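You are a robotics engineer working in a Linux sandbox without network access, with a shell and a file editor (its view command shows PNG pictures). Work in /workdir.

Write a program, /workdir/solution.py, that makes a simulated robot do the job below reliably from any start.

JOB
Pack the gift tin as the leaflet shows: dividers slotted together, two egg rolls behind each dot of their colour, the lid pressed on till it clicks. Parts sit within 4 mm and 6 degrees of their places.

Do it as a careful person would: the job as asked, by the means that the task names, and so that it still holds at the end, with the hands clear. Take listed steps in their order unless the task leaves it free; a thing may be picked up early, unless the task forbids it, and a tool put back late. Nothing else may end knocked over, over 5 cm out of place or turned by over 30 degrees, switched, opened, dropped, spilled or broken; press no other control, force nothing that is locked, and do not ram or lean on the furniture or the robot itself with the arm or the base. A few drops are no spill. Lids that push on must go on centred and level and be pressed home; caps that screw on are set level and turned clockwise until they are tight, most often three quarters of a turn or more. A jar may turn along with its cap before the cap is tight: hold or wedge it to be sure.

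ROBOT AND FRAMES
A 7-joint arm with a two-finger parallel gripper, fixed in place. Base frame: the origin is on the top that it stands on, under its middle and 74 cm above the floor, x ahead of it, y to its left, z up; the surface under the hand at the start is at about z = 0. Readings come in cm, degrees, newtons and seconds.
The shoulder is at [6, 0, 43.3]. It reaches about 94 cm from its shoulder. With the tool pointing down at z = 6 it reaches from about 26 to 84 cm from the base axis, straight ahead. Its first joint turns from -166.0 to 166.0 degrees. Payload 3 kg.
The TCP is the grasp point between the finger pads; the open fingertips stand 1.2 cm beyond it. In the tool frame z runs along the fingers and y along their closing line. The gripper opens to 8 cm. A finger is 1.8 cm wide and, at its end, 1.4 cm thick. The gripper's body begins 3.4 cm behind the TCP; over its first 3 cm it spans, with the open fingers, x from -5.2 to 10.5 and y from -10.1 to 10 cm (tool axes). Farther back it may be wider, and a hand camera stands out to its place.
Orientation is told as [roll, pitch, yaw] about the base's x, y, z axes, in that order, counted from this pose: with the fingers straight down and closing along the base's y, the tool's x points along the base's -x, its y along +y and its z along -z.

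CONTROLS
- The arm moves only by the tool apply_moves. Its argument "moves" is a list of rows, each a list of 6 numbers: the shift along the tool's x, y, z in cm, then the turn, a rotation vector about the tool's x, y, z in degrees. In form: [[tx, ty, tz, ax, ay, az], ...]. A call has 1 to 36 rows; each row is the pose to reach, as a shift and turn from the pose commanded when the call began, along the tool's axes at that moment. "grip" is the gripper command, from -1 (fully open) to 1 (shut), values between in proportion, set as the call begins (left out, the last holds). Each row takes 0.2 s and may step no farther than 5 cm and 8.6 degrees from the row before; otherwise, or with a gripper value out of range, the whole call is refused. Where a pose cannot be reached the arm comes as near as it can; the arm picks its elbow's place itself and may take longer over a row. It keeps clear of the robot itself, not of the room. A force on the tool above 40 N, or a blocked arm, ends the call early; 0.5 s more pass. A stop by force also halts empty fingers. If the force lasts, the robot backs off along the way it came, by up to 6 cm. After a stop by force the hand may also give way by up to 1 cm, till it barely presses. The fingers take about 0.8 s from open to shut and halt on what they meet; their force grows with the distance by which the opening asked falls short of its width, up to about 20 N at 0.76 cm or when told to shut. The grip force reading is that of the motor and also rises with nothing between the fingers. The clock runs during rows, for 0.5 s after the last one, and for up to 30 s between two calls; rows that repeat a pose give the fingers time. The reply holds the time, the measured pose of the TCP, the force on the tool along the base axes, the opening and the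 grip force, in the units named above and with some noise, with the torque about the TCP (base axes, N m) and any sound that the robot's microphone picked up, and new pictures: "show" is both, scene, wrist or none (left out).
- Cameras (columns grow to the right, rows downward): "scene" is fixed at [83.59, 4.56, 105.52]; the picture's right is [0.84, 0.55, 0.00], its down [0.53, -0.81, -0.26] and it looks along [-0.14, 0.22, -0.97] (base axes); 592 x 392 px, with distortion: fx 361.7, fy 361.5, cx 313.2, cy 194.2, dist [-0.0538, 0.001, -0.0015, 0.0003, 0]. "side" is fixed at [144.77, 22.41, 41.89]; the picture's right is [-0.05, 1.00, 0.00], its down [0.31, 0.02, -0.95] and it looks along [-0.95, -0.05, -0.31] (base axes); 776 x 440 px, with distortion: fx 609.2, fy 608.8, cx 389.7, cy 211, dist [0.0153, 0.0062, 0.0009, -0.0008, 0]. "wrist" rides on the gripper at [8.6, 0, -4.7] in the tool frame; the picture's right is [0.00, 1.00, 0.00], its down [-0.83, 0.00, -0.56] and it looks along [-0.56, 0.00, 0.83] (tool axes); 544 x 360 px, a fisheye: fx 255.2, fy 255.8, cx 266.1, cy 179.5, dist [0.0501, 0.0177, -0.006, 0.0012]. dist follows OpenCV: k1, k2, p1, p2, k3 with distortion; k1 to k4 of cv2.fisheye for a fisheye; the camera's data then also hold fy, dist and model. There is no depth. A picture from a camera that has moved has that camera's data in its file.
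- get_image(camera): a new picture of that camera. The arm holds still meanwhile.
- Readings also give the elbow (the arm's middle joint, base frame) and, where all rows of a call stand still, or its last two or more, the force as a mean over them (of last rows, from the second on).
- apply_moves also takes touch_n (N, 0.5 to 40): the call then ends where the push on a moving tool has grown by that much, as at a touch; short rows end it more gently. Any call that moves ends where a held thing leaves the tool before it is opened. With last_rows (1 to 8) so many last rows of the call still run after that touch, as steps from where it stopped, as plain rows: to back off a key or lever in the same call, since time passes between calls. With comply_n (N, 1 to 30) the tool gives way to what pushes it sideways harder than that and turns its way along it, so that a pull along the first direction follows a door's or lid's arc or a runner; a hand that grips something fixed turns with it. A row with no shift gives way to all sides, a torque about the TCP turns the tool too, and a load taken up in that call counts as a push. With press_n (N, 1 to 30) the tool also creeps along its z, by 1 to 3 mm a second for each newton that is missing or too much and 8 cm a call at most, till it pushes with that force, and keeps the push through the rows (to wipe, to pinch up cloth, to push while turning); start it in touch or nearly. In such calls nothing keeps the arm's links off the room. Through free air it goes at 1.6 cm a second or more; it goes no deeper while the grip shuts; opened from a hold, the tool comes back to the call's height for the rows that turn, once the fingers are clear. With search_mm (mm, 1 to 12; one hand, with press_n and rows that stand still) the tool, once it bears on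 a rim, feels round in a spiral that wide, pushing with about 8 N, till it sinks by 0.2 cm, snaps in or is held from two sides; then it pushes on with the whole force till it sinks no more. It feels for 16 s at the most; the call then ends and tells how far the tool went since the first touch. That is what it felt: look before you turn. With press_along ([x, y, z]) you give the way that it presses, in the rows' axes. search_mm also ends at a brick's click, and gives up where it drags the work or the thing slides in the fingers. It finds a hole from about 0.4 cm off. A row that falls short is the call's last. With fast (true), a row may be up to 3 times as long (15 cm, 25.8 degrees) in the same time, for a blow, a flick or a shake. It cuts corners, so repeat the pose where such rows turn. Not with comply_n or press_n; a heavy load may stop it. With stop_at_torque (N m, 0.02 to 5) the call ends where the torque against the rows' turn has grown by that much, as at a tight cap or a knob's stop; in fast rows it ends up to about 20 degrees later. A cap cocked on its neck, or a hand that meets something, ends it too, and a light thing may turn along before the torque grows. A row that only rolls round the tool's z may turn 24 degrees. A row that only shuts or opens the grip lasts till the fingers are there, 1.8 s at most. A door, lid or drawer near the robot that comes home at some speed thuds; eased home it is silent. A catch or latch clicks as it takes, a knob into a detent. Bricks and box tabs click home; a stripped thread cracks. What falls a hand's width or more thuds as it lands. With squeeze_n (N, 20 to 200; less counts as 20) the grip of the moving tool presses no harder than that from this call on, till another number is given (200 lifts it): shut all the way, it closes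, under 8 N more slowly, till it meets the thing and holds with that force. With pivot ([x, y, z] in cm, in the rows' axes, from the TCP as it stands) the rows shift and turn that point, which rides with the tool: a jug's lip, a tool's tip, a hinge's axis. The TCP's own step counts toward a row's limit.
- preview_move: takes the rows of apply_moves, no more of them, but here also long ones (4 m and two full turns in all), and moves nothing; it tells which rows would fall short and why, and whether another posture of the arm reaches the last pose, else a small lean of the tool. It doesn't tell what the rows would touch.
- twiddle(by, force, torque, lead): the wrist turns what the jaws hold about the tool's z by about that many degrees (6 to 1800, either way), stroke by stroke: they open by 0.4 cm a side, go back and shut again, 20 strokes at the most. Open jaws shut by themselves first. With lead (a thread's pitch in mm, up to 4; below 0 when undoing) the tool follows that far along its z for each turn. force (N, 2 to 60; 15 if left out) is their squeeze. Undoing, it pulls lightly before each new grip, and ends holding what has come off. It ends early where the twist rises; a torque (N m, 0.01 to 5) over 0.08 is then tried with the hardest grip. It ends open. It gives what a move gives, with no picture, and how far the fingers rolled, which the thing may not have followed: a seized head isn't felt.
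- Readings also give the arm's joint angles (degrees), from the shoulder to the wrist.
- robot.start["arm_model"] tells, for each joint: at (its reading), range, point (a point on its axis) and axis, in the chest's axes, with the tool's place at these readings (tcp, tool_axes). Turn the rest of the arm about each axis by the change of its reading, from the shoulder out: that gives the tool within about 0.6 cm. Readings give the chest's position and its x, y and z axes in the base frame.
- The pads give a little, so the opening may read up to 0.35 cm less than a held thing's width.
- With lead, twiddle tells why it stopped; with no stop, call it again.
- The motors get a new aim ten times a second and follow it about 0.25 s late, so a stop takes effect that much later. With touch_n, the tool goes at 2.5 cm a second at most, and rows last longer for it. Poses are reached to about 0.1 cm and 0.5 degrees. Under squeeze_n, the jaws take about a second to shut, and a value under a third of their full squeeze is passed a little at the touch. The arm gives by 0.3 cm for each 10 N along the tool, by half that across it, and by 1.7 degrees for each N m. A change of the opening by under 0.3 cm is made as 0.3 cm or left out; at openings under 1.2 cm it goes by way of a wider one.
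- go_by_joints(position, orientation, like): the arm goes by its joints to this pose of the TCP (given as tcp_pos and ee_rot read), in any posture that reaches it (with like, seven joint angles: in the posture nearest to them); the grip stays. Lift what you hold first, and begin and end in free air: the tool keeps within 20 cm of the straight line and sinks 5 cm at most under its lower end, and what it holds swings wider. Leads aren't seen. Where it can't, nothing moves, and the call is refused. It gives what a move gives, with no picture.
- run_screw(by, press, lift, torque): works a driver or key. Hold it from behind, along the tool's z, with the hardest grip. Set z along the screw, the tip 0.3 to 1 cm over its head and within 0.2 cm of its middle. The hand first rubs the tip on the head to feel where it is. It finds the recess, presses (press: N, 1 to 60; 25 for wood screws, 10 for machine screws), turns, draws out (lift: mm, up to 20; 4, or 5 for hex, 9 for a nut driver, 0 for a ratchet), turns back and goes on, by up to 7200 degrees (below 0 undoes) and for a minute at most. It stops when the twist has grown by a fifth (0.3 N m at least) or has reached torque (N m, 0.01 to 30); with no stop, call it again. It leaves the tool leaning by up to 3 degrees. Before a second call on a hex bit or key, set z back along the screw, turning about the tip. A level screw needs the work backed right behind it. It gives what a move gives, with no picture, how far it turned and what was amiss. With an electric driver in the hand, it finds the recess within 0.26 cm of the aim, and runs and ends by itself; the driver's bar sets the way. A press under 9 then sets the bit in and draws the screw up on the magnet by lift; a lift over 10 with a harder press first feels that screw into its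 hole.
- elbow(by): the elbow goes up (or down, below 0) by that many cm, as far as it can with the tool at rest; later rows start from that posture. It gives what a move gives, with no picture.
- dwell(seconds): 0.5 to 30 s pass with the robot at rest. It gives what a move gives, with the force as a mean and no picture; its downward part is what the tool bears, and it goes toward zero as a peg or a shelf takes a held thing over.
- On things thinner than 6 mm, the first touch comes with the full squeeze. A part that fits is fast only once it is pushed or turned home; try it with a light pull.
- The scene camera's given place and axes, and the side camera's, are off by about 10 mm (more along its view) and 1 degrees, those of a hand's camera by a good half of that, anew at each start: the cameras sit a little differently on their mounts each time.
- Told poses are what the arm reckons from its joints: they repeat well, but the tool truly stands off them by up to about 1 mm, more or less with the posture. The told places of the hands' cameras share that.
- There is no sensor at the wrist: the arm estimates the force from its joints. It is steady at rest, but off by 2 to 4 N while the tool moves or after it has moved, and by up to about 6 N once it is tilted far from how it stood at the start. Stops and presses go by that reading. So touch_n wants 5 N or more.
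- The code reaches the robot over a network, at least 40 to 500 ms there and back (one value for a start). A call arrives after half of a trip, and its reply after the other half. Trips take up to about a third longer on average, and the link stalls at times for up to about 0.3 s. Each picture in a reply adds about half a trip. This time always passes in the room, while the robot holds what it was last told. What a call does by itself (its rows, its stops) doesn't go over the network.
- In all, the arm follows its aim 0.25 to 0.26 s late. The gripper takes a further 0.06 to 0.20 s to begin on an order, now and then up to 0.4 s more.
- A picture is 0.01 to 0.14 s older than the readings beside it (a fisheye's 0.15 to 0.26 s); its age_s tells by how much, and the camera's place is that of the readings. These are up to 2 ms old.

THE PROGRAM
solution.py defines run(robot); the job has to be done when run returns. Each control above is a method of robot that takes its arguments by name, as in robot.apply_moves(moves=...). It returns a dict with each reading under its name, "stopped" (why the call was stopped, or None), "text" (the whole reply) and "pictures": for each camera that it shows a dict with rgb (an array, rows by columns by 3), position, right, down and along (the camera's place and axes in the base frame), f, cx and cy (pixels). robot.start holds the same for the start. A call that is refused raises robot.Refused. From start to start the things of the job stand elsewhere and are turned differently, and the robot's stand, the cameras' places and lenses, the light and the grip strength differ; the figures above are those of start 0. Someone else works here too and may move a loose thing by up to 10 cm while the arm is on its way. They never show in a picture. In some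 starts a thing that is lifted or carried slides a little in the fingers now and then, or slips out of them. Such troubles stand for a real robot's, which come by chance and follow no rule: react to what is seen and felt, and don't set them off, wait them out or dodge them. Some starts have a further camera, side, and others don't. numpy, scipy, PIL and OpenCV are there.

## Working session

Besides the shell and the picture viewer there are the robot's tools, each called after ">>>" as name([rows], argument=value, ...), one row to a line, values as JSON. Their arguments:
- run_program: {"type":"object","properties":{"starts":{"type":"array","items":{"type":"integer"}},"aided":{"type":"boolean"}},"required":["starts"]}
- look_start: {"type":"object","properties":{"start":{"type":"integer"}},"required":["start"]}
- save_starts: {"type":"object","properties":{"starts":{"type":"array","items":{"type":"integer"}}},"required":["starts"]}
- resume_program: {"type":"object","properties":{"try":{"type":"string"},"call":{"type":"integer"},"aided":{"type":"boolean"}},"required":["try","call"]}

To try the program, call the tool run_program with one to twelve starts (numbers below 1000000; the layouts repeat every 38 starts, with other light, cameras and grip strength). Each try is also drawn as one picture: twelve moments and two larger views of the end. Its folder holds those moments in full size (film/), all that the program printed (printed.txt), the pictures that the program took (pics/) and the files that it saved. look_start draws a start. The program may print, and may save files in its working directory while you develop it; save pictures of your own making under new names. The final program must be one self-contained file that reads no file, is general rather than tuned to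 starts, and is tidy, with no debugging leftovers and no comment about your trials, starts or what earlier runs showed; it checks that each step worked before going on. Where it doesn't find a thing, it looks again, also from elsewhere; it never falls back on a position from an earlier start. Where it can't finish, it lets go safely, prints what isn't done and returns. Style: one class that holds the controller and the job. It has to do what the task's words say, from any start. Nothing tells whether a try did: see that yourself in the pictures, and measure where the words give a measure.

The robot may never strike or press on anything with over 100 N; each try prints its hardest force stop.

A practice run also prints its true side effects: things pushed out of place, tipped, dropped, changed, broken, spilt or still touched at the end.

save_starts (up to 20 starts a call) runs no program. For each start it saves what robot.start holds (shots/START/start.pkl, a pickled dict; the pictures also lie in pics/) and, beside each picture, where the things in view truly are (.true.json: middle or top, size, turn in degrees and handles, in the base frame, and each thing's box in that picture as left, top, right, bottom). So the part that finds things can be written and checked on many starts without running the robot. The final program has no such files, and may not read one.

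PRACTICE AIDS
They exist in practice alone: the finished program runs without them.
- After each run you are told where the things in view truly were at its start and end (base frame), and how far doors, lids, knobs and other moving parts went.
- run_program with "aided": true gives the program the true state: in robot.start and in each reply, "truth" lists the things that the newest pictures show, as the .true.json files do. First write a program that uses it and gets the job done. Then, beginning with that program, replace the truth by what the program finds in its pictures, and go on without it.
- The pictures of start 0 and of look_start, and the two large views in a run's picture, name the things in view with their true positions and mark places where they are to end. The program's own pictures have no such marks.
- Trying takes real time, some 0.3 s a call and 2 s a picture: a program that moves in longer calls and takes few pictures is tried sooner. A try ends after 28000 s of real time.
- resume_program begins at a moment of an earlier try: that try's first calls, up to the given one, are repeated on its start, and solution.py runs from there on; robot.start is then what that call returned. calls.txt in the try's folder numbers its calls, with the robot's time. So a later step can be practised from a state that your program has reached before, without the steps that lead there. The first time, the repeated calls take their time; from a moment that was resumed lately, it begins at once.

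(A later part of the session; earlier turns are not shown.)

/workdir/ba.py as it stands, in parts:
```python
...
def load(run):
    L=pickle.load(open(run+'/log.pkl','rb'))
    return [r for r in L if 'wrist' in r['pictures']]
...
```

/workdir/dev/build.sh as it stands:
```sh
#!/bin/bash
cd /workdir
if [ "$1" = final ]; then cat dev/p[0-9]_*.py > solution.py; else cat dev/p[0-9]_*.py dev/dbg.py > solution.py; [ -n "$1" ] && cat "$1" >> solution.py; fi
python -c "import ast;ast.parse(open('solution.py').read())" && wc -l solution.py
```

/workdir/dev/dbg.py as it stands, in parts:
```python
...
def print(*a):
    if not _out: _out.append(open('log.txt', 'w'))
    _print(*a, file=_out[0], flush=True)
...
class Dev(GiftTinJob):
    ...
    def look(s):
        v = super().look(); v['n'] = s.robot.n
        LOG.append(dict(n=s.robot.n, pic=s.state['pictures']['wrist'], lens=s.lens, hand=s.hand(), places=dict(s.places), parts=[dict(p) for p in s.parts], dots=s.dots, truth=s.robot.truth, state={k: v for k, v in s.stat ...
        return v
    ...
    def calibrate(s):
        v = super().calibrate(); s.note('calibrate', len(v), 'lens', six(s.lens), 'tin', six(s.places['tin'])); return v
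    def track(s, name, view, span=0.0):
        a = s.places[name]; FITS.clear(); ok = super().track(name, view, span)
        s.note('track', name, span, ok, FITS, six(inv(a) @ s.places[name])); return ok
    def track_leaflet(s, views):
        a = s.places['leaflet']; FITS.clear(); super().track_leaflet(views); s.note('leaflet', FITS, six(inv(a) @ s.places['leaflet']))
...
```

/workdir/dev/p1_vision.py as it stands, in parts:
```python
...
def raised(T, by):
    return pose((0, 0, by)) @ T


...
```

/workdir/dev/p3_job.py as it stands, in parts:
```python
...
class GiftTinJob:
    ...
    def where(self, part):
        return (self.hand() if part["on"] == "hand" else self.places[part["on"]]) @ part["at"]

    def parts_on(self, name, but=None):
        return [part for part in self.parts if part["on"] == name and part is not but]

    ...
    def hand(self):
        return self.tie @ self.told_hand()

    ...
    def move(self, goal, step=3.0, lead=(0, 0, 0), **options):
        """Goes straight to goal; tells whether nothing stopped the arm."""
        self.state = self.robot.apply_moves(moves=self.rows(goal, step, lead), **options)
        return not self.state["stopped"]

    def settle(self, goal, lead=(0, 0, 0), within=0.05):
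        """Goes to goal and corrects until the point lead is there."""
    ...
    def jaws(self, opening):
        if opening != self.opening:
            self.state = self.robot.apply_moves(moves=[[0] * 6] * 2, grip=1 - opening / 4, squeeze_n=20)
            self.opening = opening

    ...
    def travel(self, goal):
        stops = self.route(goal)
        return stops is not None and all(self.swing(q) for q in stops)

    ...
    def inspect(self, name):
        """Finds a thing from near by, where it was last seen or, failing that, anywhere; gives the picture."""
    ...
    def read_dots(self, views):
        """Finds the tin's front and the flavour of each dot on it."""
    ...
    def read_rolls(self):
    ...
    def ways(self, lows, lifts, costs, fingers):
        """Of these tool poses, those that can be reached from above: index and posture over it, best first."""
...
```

>>> run_program(starts=[30,24,27,11,36,9,25,1], aided=true)

```text
start 30: the program ran to its end; ended at 166 s after 95 calls; force stops 0; side effects: gt short1 is still touched; picture: runs/008_start30/film.png
truly, at the start (base frame, cm): long divider middle [24.5, 17.3, 5.1], turned -5.0 degrees; short divider middle [17.4, 9.4, 5.1], turned 85.0 degrees; short divider middle [21.6, 9.0, 5.1], turned 85.0 degrees; short divider middle [25.8, 8.6, 5.1], turned 85.0 degrees; short divider middle [30.0, 8.2, 5.1], turned 85.0 degrees; plain egg roll middle [75.0, 23.0, 5.1], turned -123.0 degrees; plain egg roll middle [68.2, 21.0, 5.1], turned -76.0 degrees; cocoa egg roll middle [79.8, 13.4, 5.1], turned -29.0 degrees; cocoa egg roll middle [67.3, 28.0, 5.1], turned 18.0 degrees; green tea egg roll middle [64.4, 23.5, 5.1], turned 65.0 degrees; green tea egg roll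 middle [78.9, 20.5, 5.1], turned 112.0 degrees; strawberry egg roll middle [72.1, 18.5, 5.1], turned 159.0 degrees; strawberry egg roll middle [82.7, 17.9, 5.1], turned -154.0 degrees; black sesame egg roll middle [71.2, 25.5, 5.1], turned -107.0 degrees; black sesame egg roll middle [75.9, 15.9, 5.1], turned -60.0 degrees; gift tin lid middle [20.3, 31.6, 2.2], turned -33.0 degrees
truly, at the end (base frame, cm): long divider middle [48.1, 21.7, 5.4], turned 0.0 degrees; short divider middle [17.5, 9.4, 5.1], turned 85.0 degrees; short divider middle [21.6, 9.0, 14.8], turned 85.0 degrees; short divider middle [46.7, 21.7, 5.4], turned 90.0 degrees; short divider middle [44.1, 21.7, 5.4], turned 90.0 degrees; plain egg roll middle [75.0, 23.0, 5.1], turned -123.0 degrees; plain egg roll middle [68.2, 21.0, 5.1], turned -76.0 degrees; cocoa egg roll middle [79.8, 13.4, 5.1], turned -29.0 degrees; cocoa egg roll middle [67.3, 28.0, 5.1], turned 18.0 degrees; green tea egg roll middle [64.4, 23.5, 5.1], turned 65.0 degrees; green tea egg roll middle [78.9, 20.5, 5.1], turned 112.0 degrees; strawberry egg roll middle [72.1, 18.5, 5.1], turned 159.0 degrees; strawberry egg roll middle [82.7, 17.9, 5.1], turned -154.0 degrees; black sesame egg roll middle [71.2, 25.5, 5.1], turned -107.0 degrees; black sesame egg roll middle [75.9, 15.9, 5.1], turned -60.0 degrees; gift tin lid middle [20.3, 31.6, 2.2], turned -33.0 degrees

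start 24: the program ran to its end; ended at 161 s after 97 calls; force stops 0; side effects: gt short1 is still touched; picture: runs/008_start24/film.png
truly, at the start (base frame, cm): long divider middle [24.2, 19.9, 5.1], turned 6.0 degrees; short divider middle [18.8, 10.8, 5.1], turned 96.0 degrees; short divider middle [23.0, 11.3, 5.1], turned 96.0 degrees; short divider middle [27.2, 11.7, 5.1], turned 96.0 degrees; short divider middle [31.4, 12.2, 5.1], turned 96.0 degrees; plain egg roll middle [72.5, 22.7, 5.1], turned -76.0 degrees; plain egg roll middle [69.3, 16.4, 5.1], turned -29.0 degrees; cocoa egg roll middle [82.7, 19.7, 5.1], turned 18.0 degrees; cocoa egg roll middle [63.6, 20.6, 5.1], turned 65.0 degrees; green tea egg roll middle [64.9, 15.3, 5.1], turned 112.0 degrees; green tea egg roll middle [77.0, 23.8, 5.1], turned 159.0 degrees; strawberry egg roll middle [73.8, 17.5, 5.1], turned -154.0 degrees; strawberry egg roll middle [81.5, 24.9, 5.1], turned -107.0 degrees; black sesame egg roll middle [68.1, 21.7, 5.1], turned -60.0 degrees; black sesame egg roll middle [78.3, 18.6, 5.1], turned -13.0 degrees; gift tin lid middle [26.4, 32.3, 2.2], turned -18.0 degrees
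truly, at the end (base frame, cm): long divider middle [48.2, 21.8, 5.4], turned 0.0 degrees; short divider middle [18.9, 10.8, 5.1], turned 96.0 degrees; short divider middle [23.1, 11.4, 14.9], turned 96.0 degrees; short divider middle [46.8, 21.8, 5.4], turned 90.0 degrees; short divider middle [44.1, 21.8, 5.4], turned 90.0 degrees; plain egg roll middle [72.5, 22.7, 5.1], turned -76.0 degrees; plain egg roll middle [69.3, 16.4, 5.1], turned -29.0 degrees; cocoa egg roll middle [82.7, 19.7, 5.1], turned 18.0 degrees; cocoa egg roll middle [63.6, 20.6, 5.1], turned 65.0 degrees; green tea egg roll middle [64.9, 15.3, 5.1], turned 112.0 degrees; green tea egg roll middle [77.0, 23.8, 5.1], turned 159.0 degrees; strawberry egg roll middle [73.8, 17.5, 5.1], turned -154.0 degrees; strawberry egg roll middle [81.5, 24.9, 5.1], turned -107.0 degrees; black sesame egg roll middle [68.1, 21.7, 5.1], turned -60.0 degrees; black sesame egg roll middle [78.3, 18.6, 5.1], turned -13.0 degrees; gift tin lid middle [26.4, 32.3, 2.2], turned -18.0 degrees

start 27: the program ran to its end; ended at 61 s after 32 calls; force stops 0; side effects: gt long is still touched; picture: runs/008_start27/film.png
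truly, at the start (base frame, cm): long divider middle [44.3, 11.3, 5.1], turned -132.0 degrees; short divider middle [42.1, 21.7, 5.1], turned -42.0 degrees; short divider middle [39.3, 18.5, 5.1], turned -42.0 degrees; short divider middle [36.5, 15.4, 5.1], turned -42.0 degrees; short divider middle [33.7, 12.2, 5.1], turned -42.0 degrees; plain egg roll middle [19.6, -34.1, 5.1], turned 168.0 degrees; plain egg roll middle [15.2, -28.5, 5.1], turned -145.0 degrees; cocoa egg roll middle [12.4, -42.0, 5.1], turned -98.0 degrees; cocoa egg roll middle [21.5, -25.1, 5.1], turned -51.0 degrees; green tea egg roll middle [16.2, -24.0, 5.1], turned -4.0 degrees; green tea egg roll middle [18.7, -38.6, 5.1], turned 43.0 degrees; strawberry egg roll middle [14.3, -33.0, 5.1], turned 90.0 degrees; strawberry egg roll middle [17.7, -43.1, 5.1], turned 137.0 degrees; black sesame egg roll middle [20.5, -29.6, 5.1], turned -176.0 degrees; black sesame egg roll middle [13.4, -37.5, 5.1], turned -129.0 degrees; gift tin lid middle [51.0, 4.0, 2.2], turned -112.0 degrees
truly, at the end (base frame, cm): long divider middle [44.2, 11.2, 14.9], turned -132.0 degrees; short divider middle [42.1, 21.6, 5.1], turned -42.0 degrees; short divider middle [39.3, 18.5, 5.1], turned -42.0 degrees; short divider middle [36.5, 15.4, 5.1], turned -42.0 degrees; short divider middle [33.8, 12.2, 5.1], turned -42.0 degrees; plain egg roll middle [19.6, -34.1, 5.1], turned 168.0 degrees; plain egg roll middle [15.2, -28.5, 5.1], turned -145.0 degrees; cocoa egg roll middle [12.4, -42.0, 5.1], turned -98.0 degrees; cocoa egg roll middle [21.5, -25.1, 5.1], turned -51.0 degrees; green tea egg roll middle [16.2, -24.0, 5.1], turned -4.0 degrees; green tea egg roll middle [18.7, -38.6, 5.1], turned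 43.0 degrees; strawberry egg roll middle [14.3, -33.0, 5.1], turned 90.0 degrees; strawberry egg roll middle [17.7, -43.1, 5.1], turned 137.0 degrees; black sesame egg roll middle [20.5, -29.6, 5.1], turned -176.0 degrees; black sesame egg roll middle [13.4, -37.5, 5.1], turned -129.0 degrees; gift tin lid middle [51.0, 4.0, 2.2], turned -112.0 degrees

start 11: the program ran to its end; ended at 581 s after 384 calls; force stops 0; side effects: gt roll4 broken; gt roll5 broken; gt roll4 is still touched; picture: runs/008_start11/film.png
truly, at the start (base frame, cm): long divider middle [29.9, 59.8, 5.1], turned -116.0 degrees; short divider middle [25.1, 69.3, 5.1], turned -26.0 degrees; short divider middle [23.2, 65.5, 5.1], turned -26.0 degrees; short divider middle [21.3, 61.7, 5.1], turned -26.0 degrees; short divider middle [19.5, 58.0, 5.1], turned -26.0 degrees; plain egg roll middle [34.2, 5.4, 5.1], turned 152.0 degrees; plain egg roll middle [31.6, 12.0, 5.1], turned -161.0 degrees; cocoa egg roll middle [25.2, -0.2, 5.1], turned -114.0 degrees; cocoa egg roll middle [38.5, 13.6, 5.1], turned -67.0 degrees; green tea egg roll middle [33.7, 16.1, 5.1], turned -20.0 degrees; green tea egg roll middle [32.1, 1.3, 5.1], turned 27.0 degrees; strawberry egg roll middle [29.4, 7.9, 5.1], turned 74.0 degrees; strawberry egg roll middle [29.9, -2.7, 5.1], turned 121.0 degrees; black sesame egg roll middle [36.4, 9.5, 5.1], turned 168.0 degrees; black sesame egg roll middle [27.3, 3.9, 5.1], turned -145.0 degrees; gift tin lid middle [41.1, 58.9, 2.2], turned -87.0 degrees
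truly, at the end (base frame, cm): long divider middle [26.7, 37.0, 5.4], turned -90.0 degrees; short divider middle [26.7, 41.0, 5.4], turned 0.0 degrees; short divider middle [26.7, 38.3, 5.4], turned 0.0 degrees; short divider middle [26.7, 35.7, 5.4], turned 0.0 degrees; short divider middle [26.7, 33.1, 5.4], turned 0.0 degrees; plain egg roll middle [27.9, 42.3, 5.8], turned 180.0 degrees; plain egg roll middle [25.4, 42.3, 5.8], turned -117.0 degrees; cocoa egg roll middle [25.4, 39.7, 5.8], turned -11.0 degrees; cocoa egg roll middle [28.0, 39.6, 5.8], turned -39.0 degrees; green tea egg roll middle [33.7, 16.1, 15.2], turned -16.0 degrees; green tea egg roll middle [32.0, 1.4, 5.1], turned 27.0 degrees; strawberry egg roll middle [29.4, 7.9, 5.1], turned 74.0 degrees; strawberry egg roll middle [29.9, -2.7, 5.1], turned 121.0 degrees; black sesame egg roll middle [36.4, 9.5, 5.1], turned 168.0 degrees; black sesame egg roll middle [27.3, 3.9, 5.1], turned -145.0 degrees; gift tin lid middle [41.1, 58.9, 2.2], turned -87.0 degrees

start 36: the program ran to its end; ended at 676 s after 399 calls; force stops 0; side effects: none; picture: runs/008_start36/film.png
truly, at the start (base frame, cm): long divider middle [28.0, 62.7, 5.1], turned -72.0 degrees; short divider middle [18.0, 66.1, 5.1], turned 18.0 degrees; short divider middle [19.2, 62.2, 5.1], turned 18.0 degrees; short divider middle [20.5, 58.2, 5.1], turned 18.0 degrees; short divider middle [21.8, 54.2, 5.1], turned 18.0 degrees; plain egg roll middle [36.6, 6.2, 5.1], turned 166.0 degrees; plain egg roll middle [32.5, 12.0, 5.1], turned -147.0 degrees; cocoa egg roll middle [29.2, -1.4, 5.1], turned -100.0 degrees; cocoa egg roll middle [38.9, 15.1, 5.1], turned -53.0 degrees; green tea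 egg roll middle [33.6, 16.4, 5.1], turned -6.0 degrees; green tea egg roll middle [35.5, 1.7, 5.1], turned 41.0 degrees; strawberry egg roll middle [31.4, 7.5, 5.1], turned 88.0 degrees; strawberry egg roll middle [34.4, -2.7, 5.1], turned 135.0 degrees; black sesame egg roll middle [37.7, 10.6, 5.1], turned -178.0 degrees; black sesame egg roll middle [30.3, 3.0, 5.1], turned -131.0 degrees; gift tin lid middle [42.5, 53.6, 2.2], turned -87.0 degrees
truly, at the end (base frame, cm): long divider middle [26.8, 37.0, 5.4], turned -90.0 degrees; short divider middle [26.8, 40.9, 5.4], turned 0.0 degrees; short divider middle [26.8, 38.3, 5.4], turned 1.0 degrees; short divider middle [26.8, 35.7, 5.4], turned 1.0 degrees; short divider middle [26.8, 33.0, 5.4], turned 0.0 degrees; plain egg roll middle [28.0, 42.3, 5.8], turned -135.0 degrees; plain egg roll middle [25.4, 42.3, 5.8], turned -105.0 degrees; cocoa egg roll middle [25.4, 39.7, 5.8], turned 5.0 degrees; cocoa egg roll middle [27.9, 39.8, 5.8], turned -23.0 degrees; green tea egg roll middle [25.4, 37.0, 5.8], turned 40.0 degrees; green tea egg roll middle [27.9, 37.2, 5.8], turned 87.0 degrees; strawberry egg roll middle [25.4, 34.4, 5.8], turned 119.0 degrees; strawberry egg roll middle [28.0, 34.4, 5.8], turned -158.0 degrees; black sesame egg roll middle [27.9, 31.7, 5.8], turned -164.0 degrees; black sesame egg roll middle [25.3, 31.8, 5.8], turned -90.0 degrees; gift tin lid middle [26.8, 37.0, 8.4], turned -90.0 degrees

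start 9: the program ran to its end; ended at 246 s after 131 calls; force stops 0; side effects: gt short0 is still touched; picture: runs/008_start9/film.png
truly, at the start (base frame, cm): long divider middle [29.3, 19.2, 5.1], turned 10.0 degrees; short divider middle [24.6, 9.7, 5.1], turned 100.0 degrees; short divider middle [28.8, 10.5, 5.1], turned 100.0 degrees; short divider middle [32.9, 11.2, 5.1], turned 100.0 degrees; short divider middle [37.0, 12.0, 5.1], turned 100.0 degrees; plain egg roll middle [79.4, 20.8, 5.1], turned -122.0 degrees; plain egg roll middle [72.7, 18.6, 5.1], turned -75.0 degrees; cocoa egg roll middle [84.4, 11.4, 5.1], turned -28.0 degrees; cocoa egg roll middle [71.6, 25.6, 5.1], turned 19.0 degrees; green tea egg roll middle [68.7, 21.0, 5.1], turned 66.0 degrees; green tea egg roll middle [83.3, 18.4, 5.1], turned 113.0 degrees; strawberry egg roll middle [76.6, 16.2, 5.1], turned 160.0 degrees; strawberry egg roll middle [87.2, 16.0, 5.1], turned -153.0 degrees; black sesame egg roll middle [75.5, 23.2, 5.1], turned -106.0 degrees; black sesame egg roll middle [80.5, 13.8, 5.1], turned -59.0 degrees; gift tin lid middle [25.2, 41.1, 2.2], turned -26.0 degrees
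truly, at the end (base frame, cm): long divider middle [53.0, 26.7, 5.4], turned 0.0 degrees; short divider middle [24.6, 9.7, 20.9], turned 101.0 degrees; short divider middle [54.3, 26.7, 5.4], turned 90.0 degrees; short divider middle [51.7, 26.7, 5.4], turned 90.0 degrees; short divider middle [49.1, 26.7, 5.4], turned 89.0 degrees; plain egg roll middle [79.4, 20.8, 5.1], turned -122.0 degrees; plain egg roll middle [72.7, 18.6, 5.1], turned -75.0 degrees; cocoa egg roll middle [84.4, 11.4, 5.1], turned -28.0 degrees; cocoa egg roll middle [71.6, 25.6, 5.1], turned 19.0 degrees; green tea egg roll middle [68.7, 21.0, 5.1], turned 66.0 degrees; green tea egg roll middle [83.3, 18.4, 5.1], turned 113.0 degrees; strawberry egg roll middle [76.6, 16.2, 5.1], turned 160.0 degrees; strawberry egg roll middle [87.2, 16.0, 5.1], turned -153.0 degrees; black sesame egg roll middle [75.5, 23.2, 5.1], turned -106.0 degrees; black sesame egg roll middle [80.5, 13.8, 5.1], turned -59.0 degrees; gift tin lid middle [25.2, 41.1, 2.2], turned -26.0 degrees

start 25: the program ran to its end; ended at 295 s after 193 calls; force stops 0; side effects: gt roll0 broken; picture: runs/008_start25/film.png
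truly, at the start (base frame, cm): long divider middle [24.7, 25.7, 5.1], turned 5.0 degrees; short divider middle [19.2, 16.7, 5.1], turned 95.0 degrees; short divider middle [23.4, 17.0, 5.1], turned 95.0 degrees; short divider middle [27.6, 17.4, 5.1], turned 95.0 degrees; short divider middle [31.8, 17.8, 5.1], turned 95.0 degrees; plain egg roll middle [76.8, 19.5, 5.1], turned -100.0 degrees; plain egg roll middle [71.4, 15.0, 5.1], turned -53.0 degrees; cocoa egg roll middle [85.0, 12.7, 5.1], turned -6.0 degrees; cocoa egg roll middle [67.7, 21.1, 5.1], turned 41.0 degrees; green tea egg roll middle [66.8, 15.7, 5.1], turned 88.0 degrees; green tea egg roll middle [81.3, 18.8, 5.1], turned 135.0 degrees; strawberry egg roll middle [75.9, 14.2, 5.1], turned -178.0 degrees; strawberry egg roll middle [85.9, 18.0, 5.1], turned -131.0 degrees; black sesame egg roll middle [72.3, 20.3, 5.1], turned -84.0 degrees; black sesame egg roll middle [80.4, 13.4, 5.1], turned -37.0 degrees; gift tin lid middle [25.0, 43.2, 2.2], turned 5.0 degrees
truly, at the end (base frame, cm): long divider middle [48.0, 21.8, 5.4], turned 0.0 degrees; short divider middle [51.9, 21.8, 5.4], turned 90.0 degrees; short divider middle [49.3, 21.8, 5.4], turned 90.0 degrees; short divider middle [46.7, 21.9, 5.4], turned 90.0 degrees; short divider middle [44.0, 21.8, 5.4], turned 90.0 degrees; plain egg roll middle [76.9, 19.4, 5.1], turned -100.0 degrees; plain egg roll middle [71.4, 15.0, 5.1], turned -53.0 degrees; cocoa egg roll middle [85.0, 12.7, 5.1], turned -6.0 degrees; cocoa egg roll middle [67.7, 21.1, 5.1], turned 41.0 degrees; green tea egg roll middle [66.8, 15.7, 5.1], turned 88.0 degrees; green tea egg roll middle [81.3, 18.8, 5.1], turned 135.0 degrees; strawberry egg roll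 middle [75.9, 14.2, 5.1], turned -178.0 degrees; strawberry egg roll middle [85.9, 18.0, 5.1], turned -131.0 degrees; black sesame egg roll middle [72.3, 20.3, 5.1], turned -84.0 degrees; black sesame egg roll middle [80.4, 13.4, 5.1], turned -37.0 degrees; gift tin lid middle [25.0, 43.2, 2.2], turned 5.0 degrees

start 1: the program ran to its end; ended at 195 s after 131 calls; force stops 0; side effects: gt short0 is still touched; picture: runs/008_start1/film.png
truly, at the start (base frame, cm): long divider middle [21.5, 26.0, 5.1], turned 22.0 degrees; short divider middle [18.7, 15.8, 5.1], turned 112.0 degrees; short divider middle [22.7, 17.4, 5.1], turned 112.0 degrees; short divider middle [26.6, 18.9, 5.1], turned 112.0 degrees; short divider middle [30.5, 20.4, 5.1], turned 112.0 degrees; plain egg roll middle [74.1, 24.1, 5.1], turned -77.0 degrees; plain egg roll middle [70.9, 17.8, 5.1], turned -30.0 degrees; cocoa egg roll middle [84.3, 21.0, 5.1], turned 17.0 degrees; cocoa egg roll middle [65.2, 22.0, 5.1], turned 64.0 degrees; green tea egg roll middle [66.4, 16.7, 5.1], turned 111.0 degrees; green tea egg roll middle [78.6, 25.2, 5.1], turned 158.0 degrees; strawberry egg roll middle [75.4, 18.8, 5.1], turned -155.0 degrees; strawberry egg roll middle [83.1, 26.2, 5.1], turned -108.0 degrees; black sesame egg roll middle [69.7, 23.1, 5.1], turned -61.0 degrees; black sesame egg roll middle [79.9, 19.9, 5.1], turned -14.0 degrees; gift tin lid middle [27.5, 36.1, 2.2], turned 0.0 degrees
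truly, at the end (base frame, cm): long divider middle [47.9, 21.8, 5.4], turned 0.0 degrees; short divider middle [18.7, 15.8, 14.9], turned 111.0 degrees; short divider middle [49.3, 21.8, 5.4], turned 90.0 degrees; short divider middle [46.6, 21.7, 5.4], turned 90.0 degrees; short divider middle [44.0, 21.7, 5.4], turned 90.0 degrees; plain egg roll middle [74.1, 24.1, 5.1], turned -77.0 degrees; plain egg roll middle [70.9, 17.8, 5.1], turned -30.0 degrees; cocoa egg roll middle [84.3, 21.0, 5.1], turned 17.0 degrees; cocoa egg roll middle [65.2, 22.0, 5.1], turned 64.0 degrees; green tea egg roll middle [66.4, 16.7, 5.1], turned 111.0 degrees; green tea egg roll middle [78.6, 25.2, 5.1], turned 158.0 degrees; strawberry egg roll middle [75.4, 18.8, 5.1], turned -155.0 degrees; strawberry egg roll middle [83.1, 26.2, 5.1], turned -108.0 degrees; black sesame egg roll middle [69.7, 23.1, 5.1], turned -61.0 degrees; black sesame egg roll middle [79.9, 19.9, 5.1], turned -14.0 degrees; gift tin lid middle [27.5, 36.1, 2.2], turned 0.0 degrees
```

```bash
cd /workdir; for s in 30 24 27 9 1; do echo == $s; tail -n 9 runs/008_start$s/log.txt | cut -c1-330; done
```

```text
== 30
  #90 apply t159 [ 0.   -0.02 -0.02 -0.   -0.   -0.  ] p[21.58  9.21  8.36] F[0.3 0.4 1.2] w1.76/0.0   
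  #91 apply t160 [-0.04  0.05 -0.01 -0.   -0.   -0.  ] p[21.67  9.14  8.46] F[0.6 0.4 0.8] w1.76/0.0   
  #92 apply t162 [0 0 0 0 0 0] p[21.66  9.14  8.45] F[0.6 0.3 0.7] w0.14/20.5   
  #93 apply t164 [-0.61 -0.   -3.45  0.    0.    0.  ] p[21.67  9.18 11.9 ] F[-0.5  1.   0.3] w0.14/17.7   
  #94 apply t166 [-1.08 -0.01 -6.21 -0.   -0.    0.  ] p[21.63  9.15 18.24] F[-0.7  0.6 -0.4] w0.14/17.7   
[#94 t166] taken True w 0.14 17.7 tilt -10 [ 14.  10.  36. 162. 148. -21.  -3.]
  #95 REFUSED go_by_joints it found no way there; nothing moved
Not done: no way to bring the short part to the tin
[#95 t166] END
== 24
  #92 apply t153 [ 0.48  0.03  2.74  0.   -0.    0.  ] p[23.07 11.28  8.31] F[ 0.3 -0.6  0.4] w1.78/0.0   
  #93 apply t154 [ 0.04  0.01  0.03  0.   -0.    0.  ] p[23.07 11.28  8.32] F[ 0.3 -0.6  0.4] w1.78/0.1   
  #94 apply t156 [0 0 0 0 0 0] p[23.07 11.28  8.25] F[ 0.5 -0.2  1.2] w0.18/16.6   
  #95 apply t158 [-0.6   0.01 -3.45  0.   -0.    0.  ] p[23.09 11.35 11.8 ] F[ 1.5  0.9 -0.1] w0.18/16.7   
  #96 apply t160 [-1.08  0.01 -6.21  0.   -0.    0.  ] p[23.11 11.36 18.08] F[-0.8 -0.7  0.5] w0.18/16.8   
[#96 t160] taken True w 0.18 16.8 tilt -10 [ 23.  12.  30. 159. 145. -22. -10.]
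  #97 REFUSED go_by_joints it found no way there; nothing moved
Not done: no way to bring the short part to the tin
[#97 t160] END
== 27
  #27 apply t56 [-0.04 -0.07  0.04 -0.   -0.   -0.  ] p[44.24 11.37  8.31] F[ 1.3 -0.6 -1.3] w1.82/0.0   
  #28 apply t57 [0 0 0 0 0 0] p[44.29 11.26  8.3 ] F[ 2.7 -0.4  0.3] w0.17/20.8   
  #29 apply t59 [ 0.01 -0.   -3.5   0.    0.   -0.  ] p[44.24 11.26 11.82] F[ 1.5  0.1 -2. ] w0.17/21.1   
  #30 apply t61 [ 0.02 -0.01 -6.3   0.    0.   -0.  ] p[44.21 11.23 18.14] F[ 2.2 -0.4 -0.2] w0.17/21.0   
[#30 t61] taken True w 0.17 21.0 tilt 0 [  4.   8.  11. 156.  -6.  16. -27.]
  #31 REFUSED go_by_joints it found no way there; nothing moved
  #32 REFUSED go_by_joints it found no way there; nothing moved
Not done: no way to bring the long part to the tin
[#32 t61] END
== 9
  #127 apply t241 [-0.61 -0.   -3.45 -0.    0.   -0.  ] p[24.64  9.75 11.81] F[ 1.7 -2.  -1.1] w0.18/19.1   
  #128 apply t243 [-1.09 -0.01 -6.21 -0.    0.   -0.  ] p[24.55  9.67 18.12] F[ 1.3 -0.8 -0.8] w0.18/19.2   
[#128 t243] taken True w 0.18 19.2 tilt -10 [ 21.  11.  27. 160. 143. -21. -16.]
  #129 REFUSED go_by_joints it found no way there; nothing moved
  #130 go_by t246 [ 51.  -1.  -8. 157. 163. -30. -42.] p[24.58  9.76 24.12] F[ 1.6 -2.  -1.6] w0.18/19.4   
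  #130 posture differs [ 73.  -2. -30. 158. 161. -31. -41.] [ 51.  -1.  -8. 157. 163. -30. -42.]
  #131 REFUSED go_by_joints it found no way there; nothing moved
Not done: no way to bring the short part to the tin
[#131 t246] END
== 1
  #126 apply t189 [ 0.01 -0.05  0.05  0.    0.   -0.  ] p[18.74 15.85  8.37] F[-0.6 -1.9 -1. ] w1.84/0.0   
  #127 apply t190 [0 0 0 0 0 0] p[18.72 15.85  8.31] F[-0.8 -1.5 -0.6] w0.15/26.4   
  #128 apply t192 [-0.61  0.   -3.45  0.    0.    0.  ] p[18.71 15.87 11.83] F[-0.6 -0.2 -1.4] w0.15/25.7   
  #129 apply t194 [-1.1   0.01 -6.2   0.    0.    0.  ] p[18.67 15.83 18.1 ] F[-1.  -0.7 -1.5] w0.15/25.7   
[#129 t194] taken True w 0.15 25.7 tilt -10 [ 39.  12.  31. 159. 145. -22.  -7.]
  #130 REFUSED go_by_joints it found no way there; nothing moved
  #131 REFUSED go_by_joints it found no way there; nothing moved
Not done: no way to bring the short part to the tin
[#131 t194] END
```

```bash
cd /workdir; for s in 11 25; do echo == $s; grep -E 'taken|TAKE|Not done' runs/008_start$s/log.txt | cut -c1-130 | tail -n 16; done; grep -n 'taken True w 1' runs/008_start36/log.txt | cut -c1-60
```

```text
== 11
[#299 t459] taken False w 1.62 5.4 tilt 38 [ -5.   5.   7. 155.  -0.  58.   1.]
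[#299 t459] TAKE roll green tea [32.03  1.41  0.83]
[#309 t474] taken False w 1.57 0.0 tilt 38 [ -4.   5.   7. 155.  -0.  58.   1.]
[#309 t474] TAKE roll green tea [32.05  1.43  0.86]
[#320 t489] taken True w 1.77 0.0 tilt 38 [ -4.   5.   7. 155.  -0.  58.   1.]
[#331 t504] TAKE roll green tea [33.72 16.15  0.87]
[#341 t521] taken False w 1.65 4.5 tilt 22 [ 44.   4. -13. 156.   0.  43.  -2.]
[#341 t521] TAKE roll green tea [33.68 16.19  0.81]
[#354 t538] taken False w 1.59 0.1 tilt 22 [ 45.   4. -14. 156.   0.  43.  -2.]
[#354 t538] TAKE roll green tea [33.69 16.15  0.8 ]
[#364 t553] taken False w 1.59 0.1 tilt 22 [ 43.   3. -13. 156.   0.  43.  -2.]
[#364 t553] TAKE roll green tea [33.68 16.17  0.81]
[#374 t567] taken False w 1.65 0.0 tilt 22 [ 44.   3. -14. 156.   0.  43.  -2.]
[#374 t567] TAKE roll green tea [33.69 16.16  0.81]
[#384 t581] taken False w 1.57 0.7 tilt 22 [ 43.   3. -12. 156.   0.  43.  -2.]
Not done: the roll part could not be taken
== 25
[#76 t133] taken True w 0.18 19.0 tilt 42 [ 52.   7.   1. 156. -33.  55. -14.]
[#90 t150] TAKE short None [23.37 17.12  1.27]
[#100 t166] taken True w 0.18 18.5 tilt 22 [ 58.  -6.  -9. 172. -31.  34. -18.]
[#113 t183] TAKE short None [19.18 16.74  1.25]
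[#125 t200] taken True w 0.18 18.3 tilt 30 [ 67.  -7.  -7. 172. -26.  44. -12.]
[#139 t219] TAKE roll plain [76.72 19.58  0.83]
[#150 t235] taken False w 1.62 0.0 tilt 0 [ 15.  50.   0.  78.  -0.  52. -35.]
[#150 t235] TAKE roll plain [76.72 19.6   0.84]
[#160 t249] taken False w 1.66 0.1 tilt 0 [ 15.  50.   1.  79.  -1.  52. -34.]
[#160 t249] TAKE roll plain [76.72 19.59  0.84]
[#170 t263] taken False w 1.66 0.1 tilt 0 [ 14.  50.   2.  78.  -2.  52. -34.]
[#170 t263] TAKE roll plain [76.71 19.58  0.83]
[#182 t278] taken False w 1.66 0.0 tilt 0 [ 15.  50.   1.  79.  -1.  52. -34.]
[#182 t278] TAKE roll plain [76.72 19.6   0.85]
[#193 t295] taken False w 1.66 0.1 tilt 0 [ 14.  50.   1.  79.  -1.  52. -34.]
Not done: the roll part could not be taken
181:[#146 t263] taken True w 1.7 2.7 tilt 22 [ 25.   2. -14.
213:[#172 t306] taken True w 1.7 2.5 tilt 22 [ 49.  -0. -26.
242:[#196 t345] taken True w 1.73 2.6 tilt 12 [ 34.   4.  -9
271:[#220 t384] taken True w 1.7 3.5 tilt 30 [ 16.  -7. -30.
297:[#241 t419] taken True w 1.73 2.6 tilt 22 [ 16.   0. -13
324:[#263 t456] taken True w 1.75 2.5 tilt 22 [ 25.   3.   4
353:[#287 t496] taken True w 1.7 3.5 tilt 22 [  8.  -1. -14.
382:[#310 t532] taken True w 1.73 2.9 tilt 22 [ 16.  -4.   0
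410:[#332 t568] taken True w 1.75 3.0 tilt 12 [ 22.   1.  -2
436:[#353 t601] taken True w 1.68 2.2 tilt 38 [ 18.  10. -12
```

```bash
cd /workdir; python - <<'E'
import pickle,glob
for d in ['007_start0','008_start11','008_start25','008_start36']:
    try: T=pickle.load(open('runs/%s/trace.pkl'%d,'rb'))
    except: continue
    print(d)
    for i,t in enumerate(T):
        g=t['args'].get('grip')
        if g is not None and abs(g-0.6)<0.01:
            print(t['n'],'before',T[i-1]['grip_width'],'|',[(u['grip_width'],u['gripper_force'],u.get('heard','')) for u in T[i:i+3]], t['force'], t['ee_rot'], round(t['clock']-T[i-1]['clock'],1))
T=pickle.load(open('runs/008_start27/trace.pkl','rb'))
print(T[-1]['text'])
E
sed -n 1,12p runs/008_start27/log.txt | cut -c1-220;  grep -c . runs/008_start36/log.txt; grep -E 'REFUSED|differs|preview|OUT OF' runs/008*/log.txt | cut -c1-330
```

```text
008_start11
163 before 3.36 | [(1.65, 3.3, ''), (1.65, 3.1, ''), (1.65, 2.5, '')] [0.5, 0.2, -1.1] [-0.1, 30.1, 16.9] 1.7
175 before 3.36 | [(1.68, 3.7, ''), (1.68, 3.1, ''), (1.68, 3.2, '')] [-0.2, 0.4, -1.2] [-0.1, 30.1, 16.9] 1.7
198 before 3.36 | [(1.65, 5.3, ''), (1.65, 5.0, ''), (1.65, 5.3, '')] [0.5, -0.7, -1.9] [0.0, 22.1, 17.1] 1.6
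210 before 3.45 | [(1.68, 3.9, ''), (1.68, 4.2, ''), (1.68, 4.1, '')] [0.3, 0.5, -0.7] [0.0, 22.1, 17.1] 1.8
234 before 3.36 | [(1.68, 3.1, ''), (1.68, 2.9, ''), (1.68, 4.0, '')] [-0.9, 1.2, -3.0] [0.1, 11.9, 32.0] 1.6
262 before 3.39 | [(1.68, 4.3, ''), (1.68, 3.0, ''), (1.68, 3.5, '')] [1.1, -1.4, -0.1] [-0.3, 46.1, -58.0] 1.7
287 before 3.39 | [(1.68, 2.8, ''), (1.65, 5.4, ''), (1.65, 4.9, '')] [1.0, 2.1, -2.3] [0.0, 38.0, 2.2] 1.7
297 before 3.45 | [(1.62, 4.8, ''), (1.62, 5.3, ''), (1.62, 5.4, '')] [-0.6, 0.1, -2.1] [0.0, 38.0, 2.2] 1.9
307 before 3.42 | [(1.16, 17.4, ''), (1.57, 0.0, ''), (1.57, 0.0, '')] [-0.5, -0.3, -2.0] [0.0, 38.0, 2.2] 1.9
318 before 3.39 | [(1.77, 0.0, ''), (1.77, 0.0, ''), (1.77, 0.0, '')] [-0.7, -1.0, -2.3] [0.0, 38.0, 2.3] 1.7
339 before 3.36 | [(1.68, 3.3, ''), (1.65, 4.4, ''), (1.65, 4.5, '')] [0.9, 0.3, -0.5] [-0.1, 22.0, 32.2] 1.7
352 before 3.45 | [(1.45, 1.9, ''), (1.59, 0.1, ''), (1.59, 0.1, '')] [1.9, 0.5, -0.1] [-0.1, 22.0, 32.2] 1.7
362 before 3.39 | [(1.59, 0.0, ''), (1.59, 0.1, ''), (1.59, 0.1, '')] [1.8, -2.5, -1.5] [-0.1, 22.0, 32.2] 1.6
372 before 3.39 | [(1.65, 0.1, ''), (1.65, 0.0, ''), (1.65, 0.0, '')] [-1.3, 0.8, -2.6] [-0.1, 22.0, 32.2] 1.7
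382 before 3.36 | [(1.57, 0.7, ''), (1.57, 0.4, ''), (1.57, 0.7, '')] [0.6, 0.2, -1.5] [-0.1, 21.9, 32.2] 1.6
008_start25
148 before 3.38 | [(1.55, 2.0, ''), (1.62, 0.0, ''), (1.62, 0.0, '')] [1.0, 0.8, 1.7] [-0.1, 0.2, 50.3] 1.7
158 before 3.42 | [(1.66, 0.1, ''), (1.66, 0.2, ''), (1.66, 0.1, '')] [1.6, -0.2, 0.5] [-0.1, 0.2, 50.3] 1.7
168 before 3.46 | [(1.66, 0.2, ''), (1.66, 0.1, ''), (1.66, 0.1, '')] [1.1, 0.2, 0.1] [-0.1, 0.2, 50.3] 1.4
180 before 3.46 | [(1.66, 0.0, ''), (1.66, 0.1, ''), (1.66, 0.0, '')] [1.0, 0.4, 1.0] [-0.1, 0.2, 50.3] 1.5
191 before 3.46 | [(1.66, 0.0, ''), (1.66, 0.1, ''), (1.66, 0.1, '')] [1.3, 0.6, 1.5] [-0.1, 0.2, 50.3] 1.6
008_start36
144 before 3.38 | [(1.7, 2.0, ''), (1.7, 2.7, ''), (1.7, 2.7, '')] [-0.4, -0.2, -0.9] [-0.1, 22.0, 0.9] 1.4
170 before 3.4 | [(1.7, 2.2, ''), (1.7, 2.3, ''), (1.7, 2.5, '')] [-0.7, 1.3, -0.2] [-0.1, 22.0, 15.8] 1.6
194 before 3.4 | [(1.75, 2.7, ''), (1.73, 2.4, ''), (1.73, 2.6, '')] [-1.2, -1.4, 0.6] [0.2, 11.9, 30.9] 1.4
218 before 3.42 | [(1.7, 2.9, ''), (1.7, 3.0, ''), (1.7, 3.5, '')] [0.1, -0.8, 3.7] [0.2, 30.0, -44.1] 1.7
239 before 3.4 | [(1.75, 2.6, ''), (1.73, 2.4, ''), (1.73, 2.6, '')] [-1.2, 0.5, 2.0] [-0.2, 22.1, 0.8] 1.5
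261 before 3.42 | [(1.75, 2.3, ''), (1.75, 2.4, ''), (1.75, 2.5, '')] [-1.6, 0.8, -0.3] [0.0, 21.9, 15.8] 1.4
285 before 3.45 | [(1.7, 3.2, ''), (1.7, 2.9, ''), (1.7, 3.5, '')] [0.1, 1.1, 2.0] [0.0, 21.9, -14.0] 2.3
308 before 3.4 | [(1.73, 2.6, ''), (1.73, 2.2, ''), (1.73, 2.9, '')] [-1.2, -0.6, 0.3] [0.0, 22.0, 16.0] 1.4
330 before 3.42 | [(1.75, 2.2, ''), (1.75, 2.4, ''), (1.75, 3.0, '')] [-2.0, -0.5, 0.8] [0.1, 12.0, 30.9] 1.4
351 before 3.45 | [(1.68, 9.9, ''), (1.68, 2.5, ''), (1.68, 2.2, '')] [-1.0, -1.8, 1.7] [0.0, 38.0, 1.0] 1.9
clock: 60.9
tcp_pos: [44.21, 11.23, 18.14]
ee_rot: [-0.1, 0.2, 48.5]
force: [2.2, -0.4, -0.2]
torque: [0.07, 0.3, -0.09]
grip_width: 0.17
gripper_force: 21.0
joint angles: [3.9, 8.1, 11.2, 156.0, -6.4, 16.2, -27.3]
elbow: [18.29, 2.4, 73.52]
joints allow a turn about the tool's z of: [200.0, -220.0]
chest position: [-0.01, 0.01, 43.3]
chest axes: [[1.0, 0.0, 0.0], [0.0, 1.0, 0.0], [0.0, 0.0, 1.0]]
[#1 t0] spot radial {'block': [18.0, -34.0, 79.0], 'rack': [38.0, 17.0, -131.0], 'tin': [31.0, -7.0, 45.0], 'leaflet': [50.0, -21.0, -135.0], 'lid': [52.0, 4.0, 71.0]} 12s
  #2 go_by t14 [-25.  -2.  12. 159. -24.  44. -23.] p[ 35.61 -10.57  20.76] F[ 0.8 -0.7  0. ] w8.00/0.1   
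  #3 apply t14 [0 0 0 0 0 0] p[ 35.62 -10.58  20.74] F[ 1.6 -1.2 -0.2] w8.00/0.0   
  #4 REFUSED go_by_joints it found no way there; nothing moved
  #5 REFUSED go_by_joints it found no way there; nothing moved
  #6 go_by t18 [  30.   18.  -71.  154. -139.  -26.  -19.] p[ 28.49 -13.11  20.1 ] F[ 1.2  1.2 -0.5] w8.00/0.1   
  #7 apply t19 [0 0 0 0 0 0] p[ 28.54 -13.09  20.09] F[ 1.1  1.  -0.6] w8.00/0.0   
  #8 go_by t23 [ -56.   -8.   36.  168. -121.   -7.  -64.] p[32.46 -1.75 20.89] F[ 1.4  0.4 -0.8] w8.00/0.0   
  #9 apply t24 [0 0 0 0 0 0] p[32.48 -1.74 20.9 ] F[ 1.4  0.3 -0.8] w8.00/0.0   
  #10 go_by t29 [-34.  -8.   7. 168.  56.  31.  41.] p[ 34.16 -12.05  20.81] F[ 0.9 -0.8 -0.8] w8.00/0.1   
  #11 apply t30 [0 0 0 0 0 0] p[ 34.15 -12.05  20.8 ] F[ 0.9 -0.9 -0.7] w8.00/0.0   
  #12 go_by t34 [ 79. -18. -80. 167. 130. -24. -73.] p[25.   -5.51 20.1 ] F[ 1.5  0.1 -0.2] w8.00/0.1   
493
runs/008_start1/log.txt:  #130 REFUSED go_by_joints it found no way there; nothing moved
runs/008_start1/log.txt:  #131 REFUSED go_by_joints it found no way there; nothing moved
runs/008_start11/log.txt:  #13 posture differs [ 77.  -1. -12. 164.  -1.  17.  82.] [ 56.  -1.  10. 164.   1.  17.  81.]
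runs/008_start11/log.txt:  #250 REFUSED go_by_joints it found no way there; nothing moved
runs/008_start11/log.txt:  #252 REFUSED go_by_joints it found no way there; nothing moved
runs/008_start11/log.txt:  #253 REFUSED go_by_joints it found no way there; nothing moved
runs/008_start11/log.txt:  #254 REFUSED go_by_joints it found no way there; nothing moved
runs/008_start11/log.txt:  #255 REFUSED go_by_joints it found no way there; nothing moved
runs/008_start11/log.txt:  #256 posture differs [ -3.  -2. -17. 169.  31.  57.  10.] [-15.  -2.  -5. 168.  31.  57.  10.]
runs/008_start24/log.txt:  #97 REFUSED go_by_joints it found no way there; nothing moved
runs/008_start25/log.txt:  #18 posture differs [ 66.  -3. -11. 155.  -3.  53.  -2.] [ 57.  -3.  -1. 156.  -2.  53.  -3.]
runs/008_start27/log.txt:  #4 REFUSED go_by_joints it found no way there; nothing moved
runs/008_start27/log.txt:  #5 REFUSED go_by_joints it found no way there; nothing moved
runs/008_start27/log.txt:  #31 REFUSED go_by_joints it found no way there; nothing moved
runs/008_start27/log.txt:  #32 REFUSED go_by_joints it found no way there; nothing moved
runs/008_start30/log.txt:  #95 REFUSED go_by_joints it found no way there; nothing moved
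runs/008_start36/log.txt:  #160 posture differs [ 53.  -1. -30. 161.   4.  41.   4.] [ 45.  -1. -22. 161.   4.  41.   4.]
runs/008_start36/log.txt:  #302 posture differs [ 26.  -4. -11. 166.  -1.  40.   1.] [ 17.  -4.  -0. 166.   0.  40.   0.]
runs/008_start36/log.txt:  #324 posture differs [ 32.   1. -13. 160.  -4.  31.  -8.] [ 22.   1.  -3. 160.  -4.  31.  -8.]
runs/008_start9/log.txt:  #14 posture differs [  47.   18.  -23.  149.  -14.  -11. -155.] [  47.   18.  -26.  148.  -26.  -10. -146.]
runs/008_start9/log.txt:  #24 posture differs [ 76.   1. -38. 162.  16.  34.  13.] [ 59.   1. -21. 162.  15.  34.  14.]
runs/008_start9/log.txt:  #116 REFUSED go_by_joints it found no way there; nothing moved
runs/008_start9/log.txt:  #129 REFUSED go_by_joints it found no way there; nothing moved
runs/008_start9/log.txt:  #130 posture differs [ 73.  -2. -30. 158. 161. -31. -41.] [ 51.  -1.  -8. 157. 163. -30. -42.]
runs/008_start9/log.txt:  #131 REFUSED go_by_joints it found no way there; nothing moved
```

```bash
cd /workdir; cat > dev/x1.py <<'E'
VERB = False
class Dev2(Dev):
    def grip(s, w, n=2, **k):
        s.state = s.robot.apply_moves(moves=[[0] * 6] * n, grip=1 - w / 4, **k); s.opening = w
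        return (s.state['grip_width'], s.state['gripper_force'])
    def work(s):
        views = s.calibrate(); s.read_dots(views); s.track_leaflet(views); s.inspect('rack'); s.read_rolls()
        rolls = s.parts_on('block')
        for i, part in enumerate(rolls):
            costs, grasps = zip(*s.grasps('roll')); src = s.where(part); s.jaws(3.4)
            for k, q in s.ways([src @ G for G in grasps], [10] * len(grasps), costs, 3.4):
                if s.travel(q): break
            s.track('block', s.look()); goal = s.where(part) @ grasps[k]
            s.settle(raised(goal, 2.7), within=0.1); s.settle(goal)
            mode = i % 4
            opt = dict(squeeze_n=20 if mode < 2 else 200)
            print('roll', i, part['flavour'], 'mode', mode, [t['size'] for t in s.robot.truth if 'egg' in t['name']][:1])
            for w in (2.0, 1.9, 1.85, 1.8, 1.75, 1.7, 1.65, 1.6, 1.55, 1.5, 1.45, 1.4, 1.3):
                out = []
                for rep in range(2):
                    s.grip(3.4 if mode % 2 == 0 else w + 0.6, **opt)
                    a = s.grip(w, **opt); s.state = s.robot.apply_moves(moves=[[0] * 6]); out += [a, (s.state['grip_width'], s.state['gripper_force'])]
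                print('   ', w, out)
                if w < 1.72 and out[-1][1] < 0.5: break
            s.grip(3.4); s.move(raised(s.hand(), 10))
Dev = Dev2
E
dev/build.sh dev/x1.py
```

```text
1134 solution.py
```

>>> run_program(starts=[25], aided=true)

```text
start 25: the program ran to its end; ended at 579 s after 470 calls; force stops 0; side effects: gt roll0 broken; gt roll1 broken; gt roll3 broken; gt roll4 broken; gt roll5 broken; gt roll6 broken; picture: runs/009_start25/film.png
truly, at the start (base frame, cm): long divider middle [24.7, 25.7, 5.1], turned 5.0 degrees; short divider middle [19.2, 16.7, 5.1], turned 95.0 degrees; short divider middle [23.4, 17.0, 5.1], turned 95.0 degrees; short divider middle [27.6, 17.4, 5.1], turned 95.0 degrees; short divider middle [31.8, 17.8, 5.1], turned 95.0 degrees; plain egg roll middle [76.8, 19.5, 5.1], turned -100.0 degrees; plain egg roll middle [71.4, 15.0, 5.1], turned -53.0 degrees; cocoa egg roll middle [85.0, 12.7, 5.1], turned -6.0 degrees; cocoa egg roll middle [67.7, 21.1, 5.1], turned 41.0 degrees; green tea egg roll middle [66.8, 15.7, 5.1], turned 88.0 degrees; green tea egg roll middle [81.3, 18.8, 5.1], turned 135.0 degrees; strawberry egg roll middle [75.9, 14.2, 5.1], turned -178.0 degrees; strawberry egg roll middle [85.9, 18.0, 5.1], turned -131.0 degrees; black sesame egg roll middle [72.3, 20.3, 5.1], turned -84.0 degrees; black sesame egg roll middle [80.4, 13.4, 5.1], turned -37.0 degrees; gift tin lid middle [25.0, 43.2, 2.2], turned 5.0 degrees
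truly, at the end (base frame, cm): long divider middle [24.7, 25.7, 5.1], turned 5.0 degrees; short divider middle [19.2, 16.7, 5.1], turned 95.0 degrees; short divider middle [23.4, 17.0, 5.1], turned 95.0 degrees; short divider middle [27.6, 17.4, 5.1], turned 95.0 degrees; short divider middle [31.8, 17.8, 5.1], turned 95.0 degrees; plain egg roll middle [76.8, 19.5, 5.1], turned -100.0 degrees; plain egg roll middle [71.4, 15.0, 5.1], turned -52.0 degrees; cocoa egg roll middle [84.9, 12.6, 5.1], turned -6.0 degrees; cocoa egg roll middle [67.8, 21.1, 5.1], turned 42.0 degrees; green tea egg roll middle [66.8, 15.7, 5.1], turned 88.0 degrees; green tea egg roll middle [81.3, 18.8, 5.1], turned 134.0 degrees; strawberry egg roll middle [75.8, 14.2, 5.1], turned -175.0 degrees; strawberry egg roll middle [85.9, 18.0, 5.1], turned -131.0 degrees; black sesame egg roll middle [72.2, 20.3, 5.1], turned -84.0 degrees; black sesame egg roll middle [80.4, 13.4, 5.1], turned -37.0 degrees; gift tin lid middle [25.0, 43.2, 2.2], turned 5.0 degrees
```

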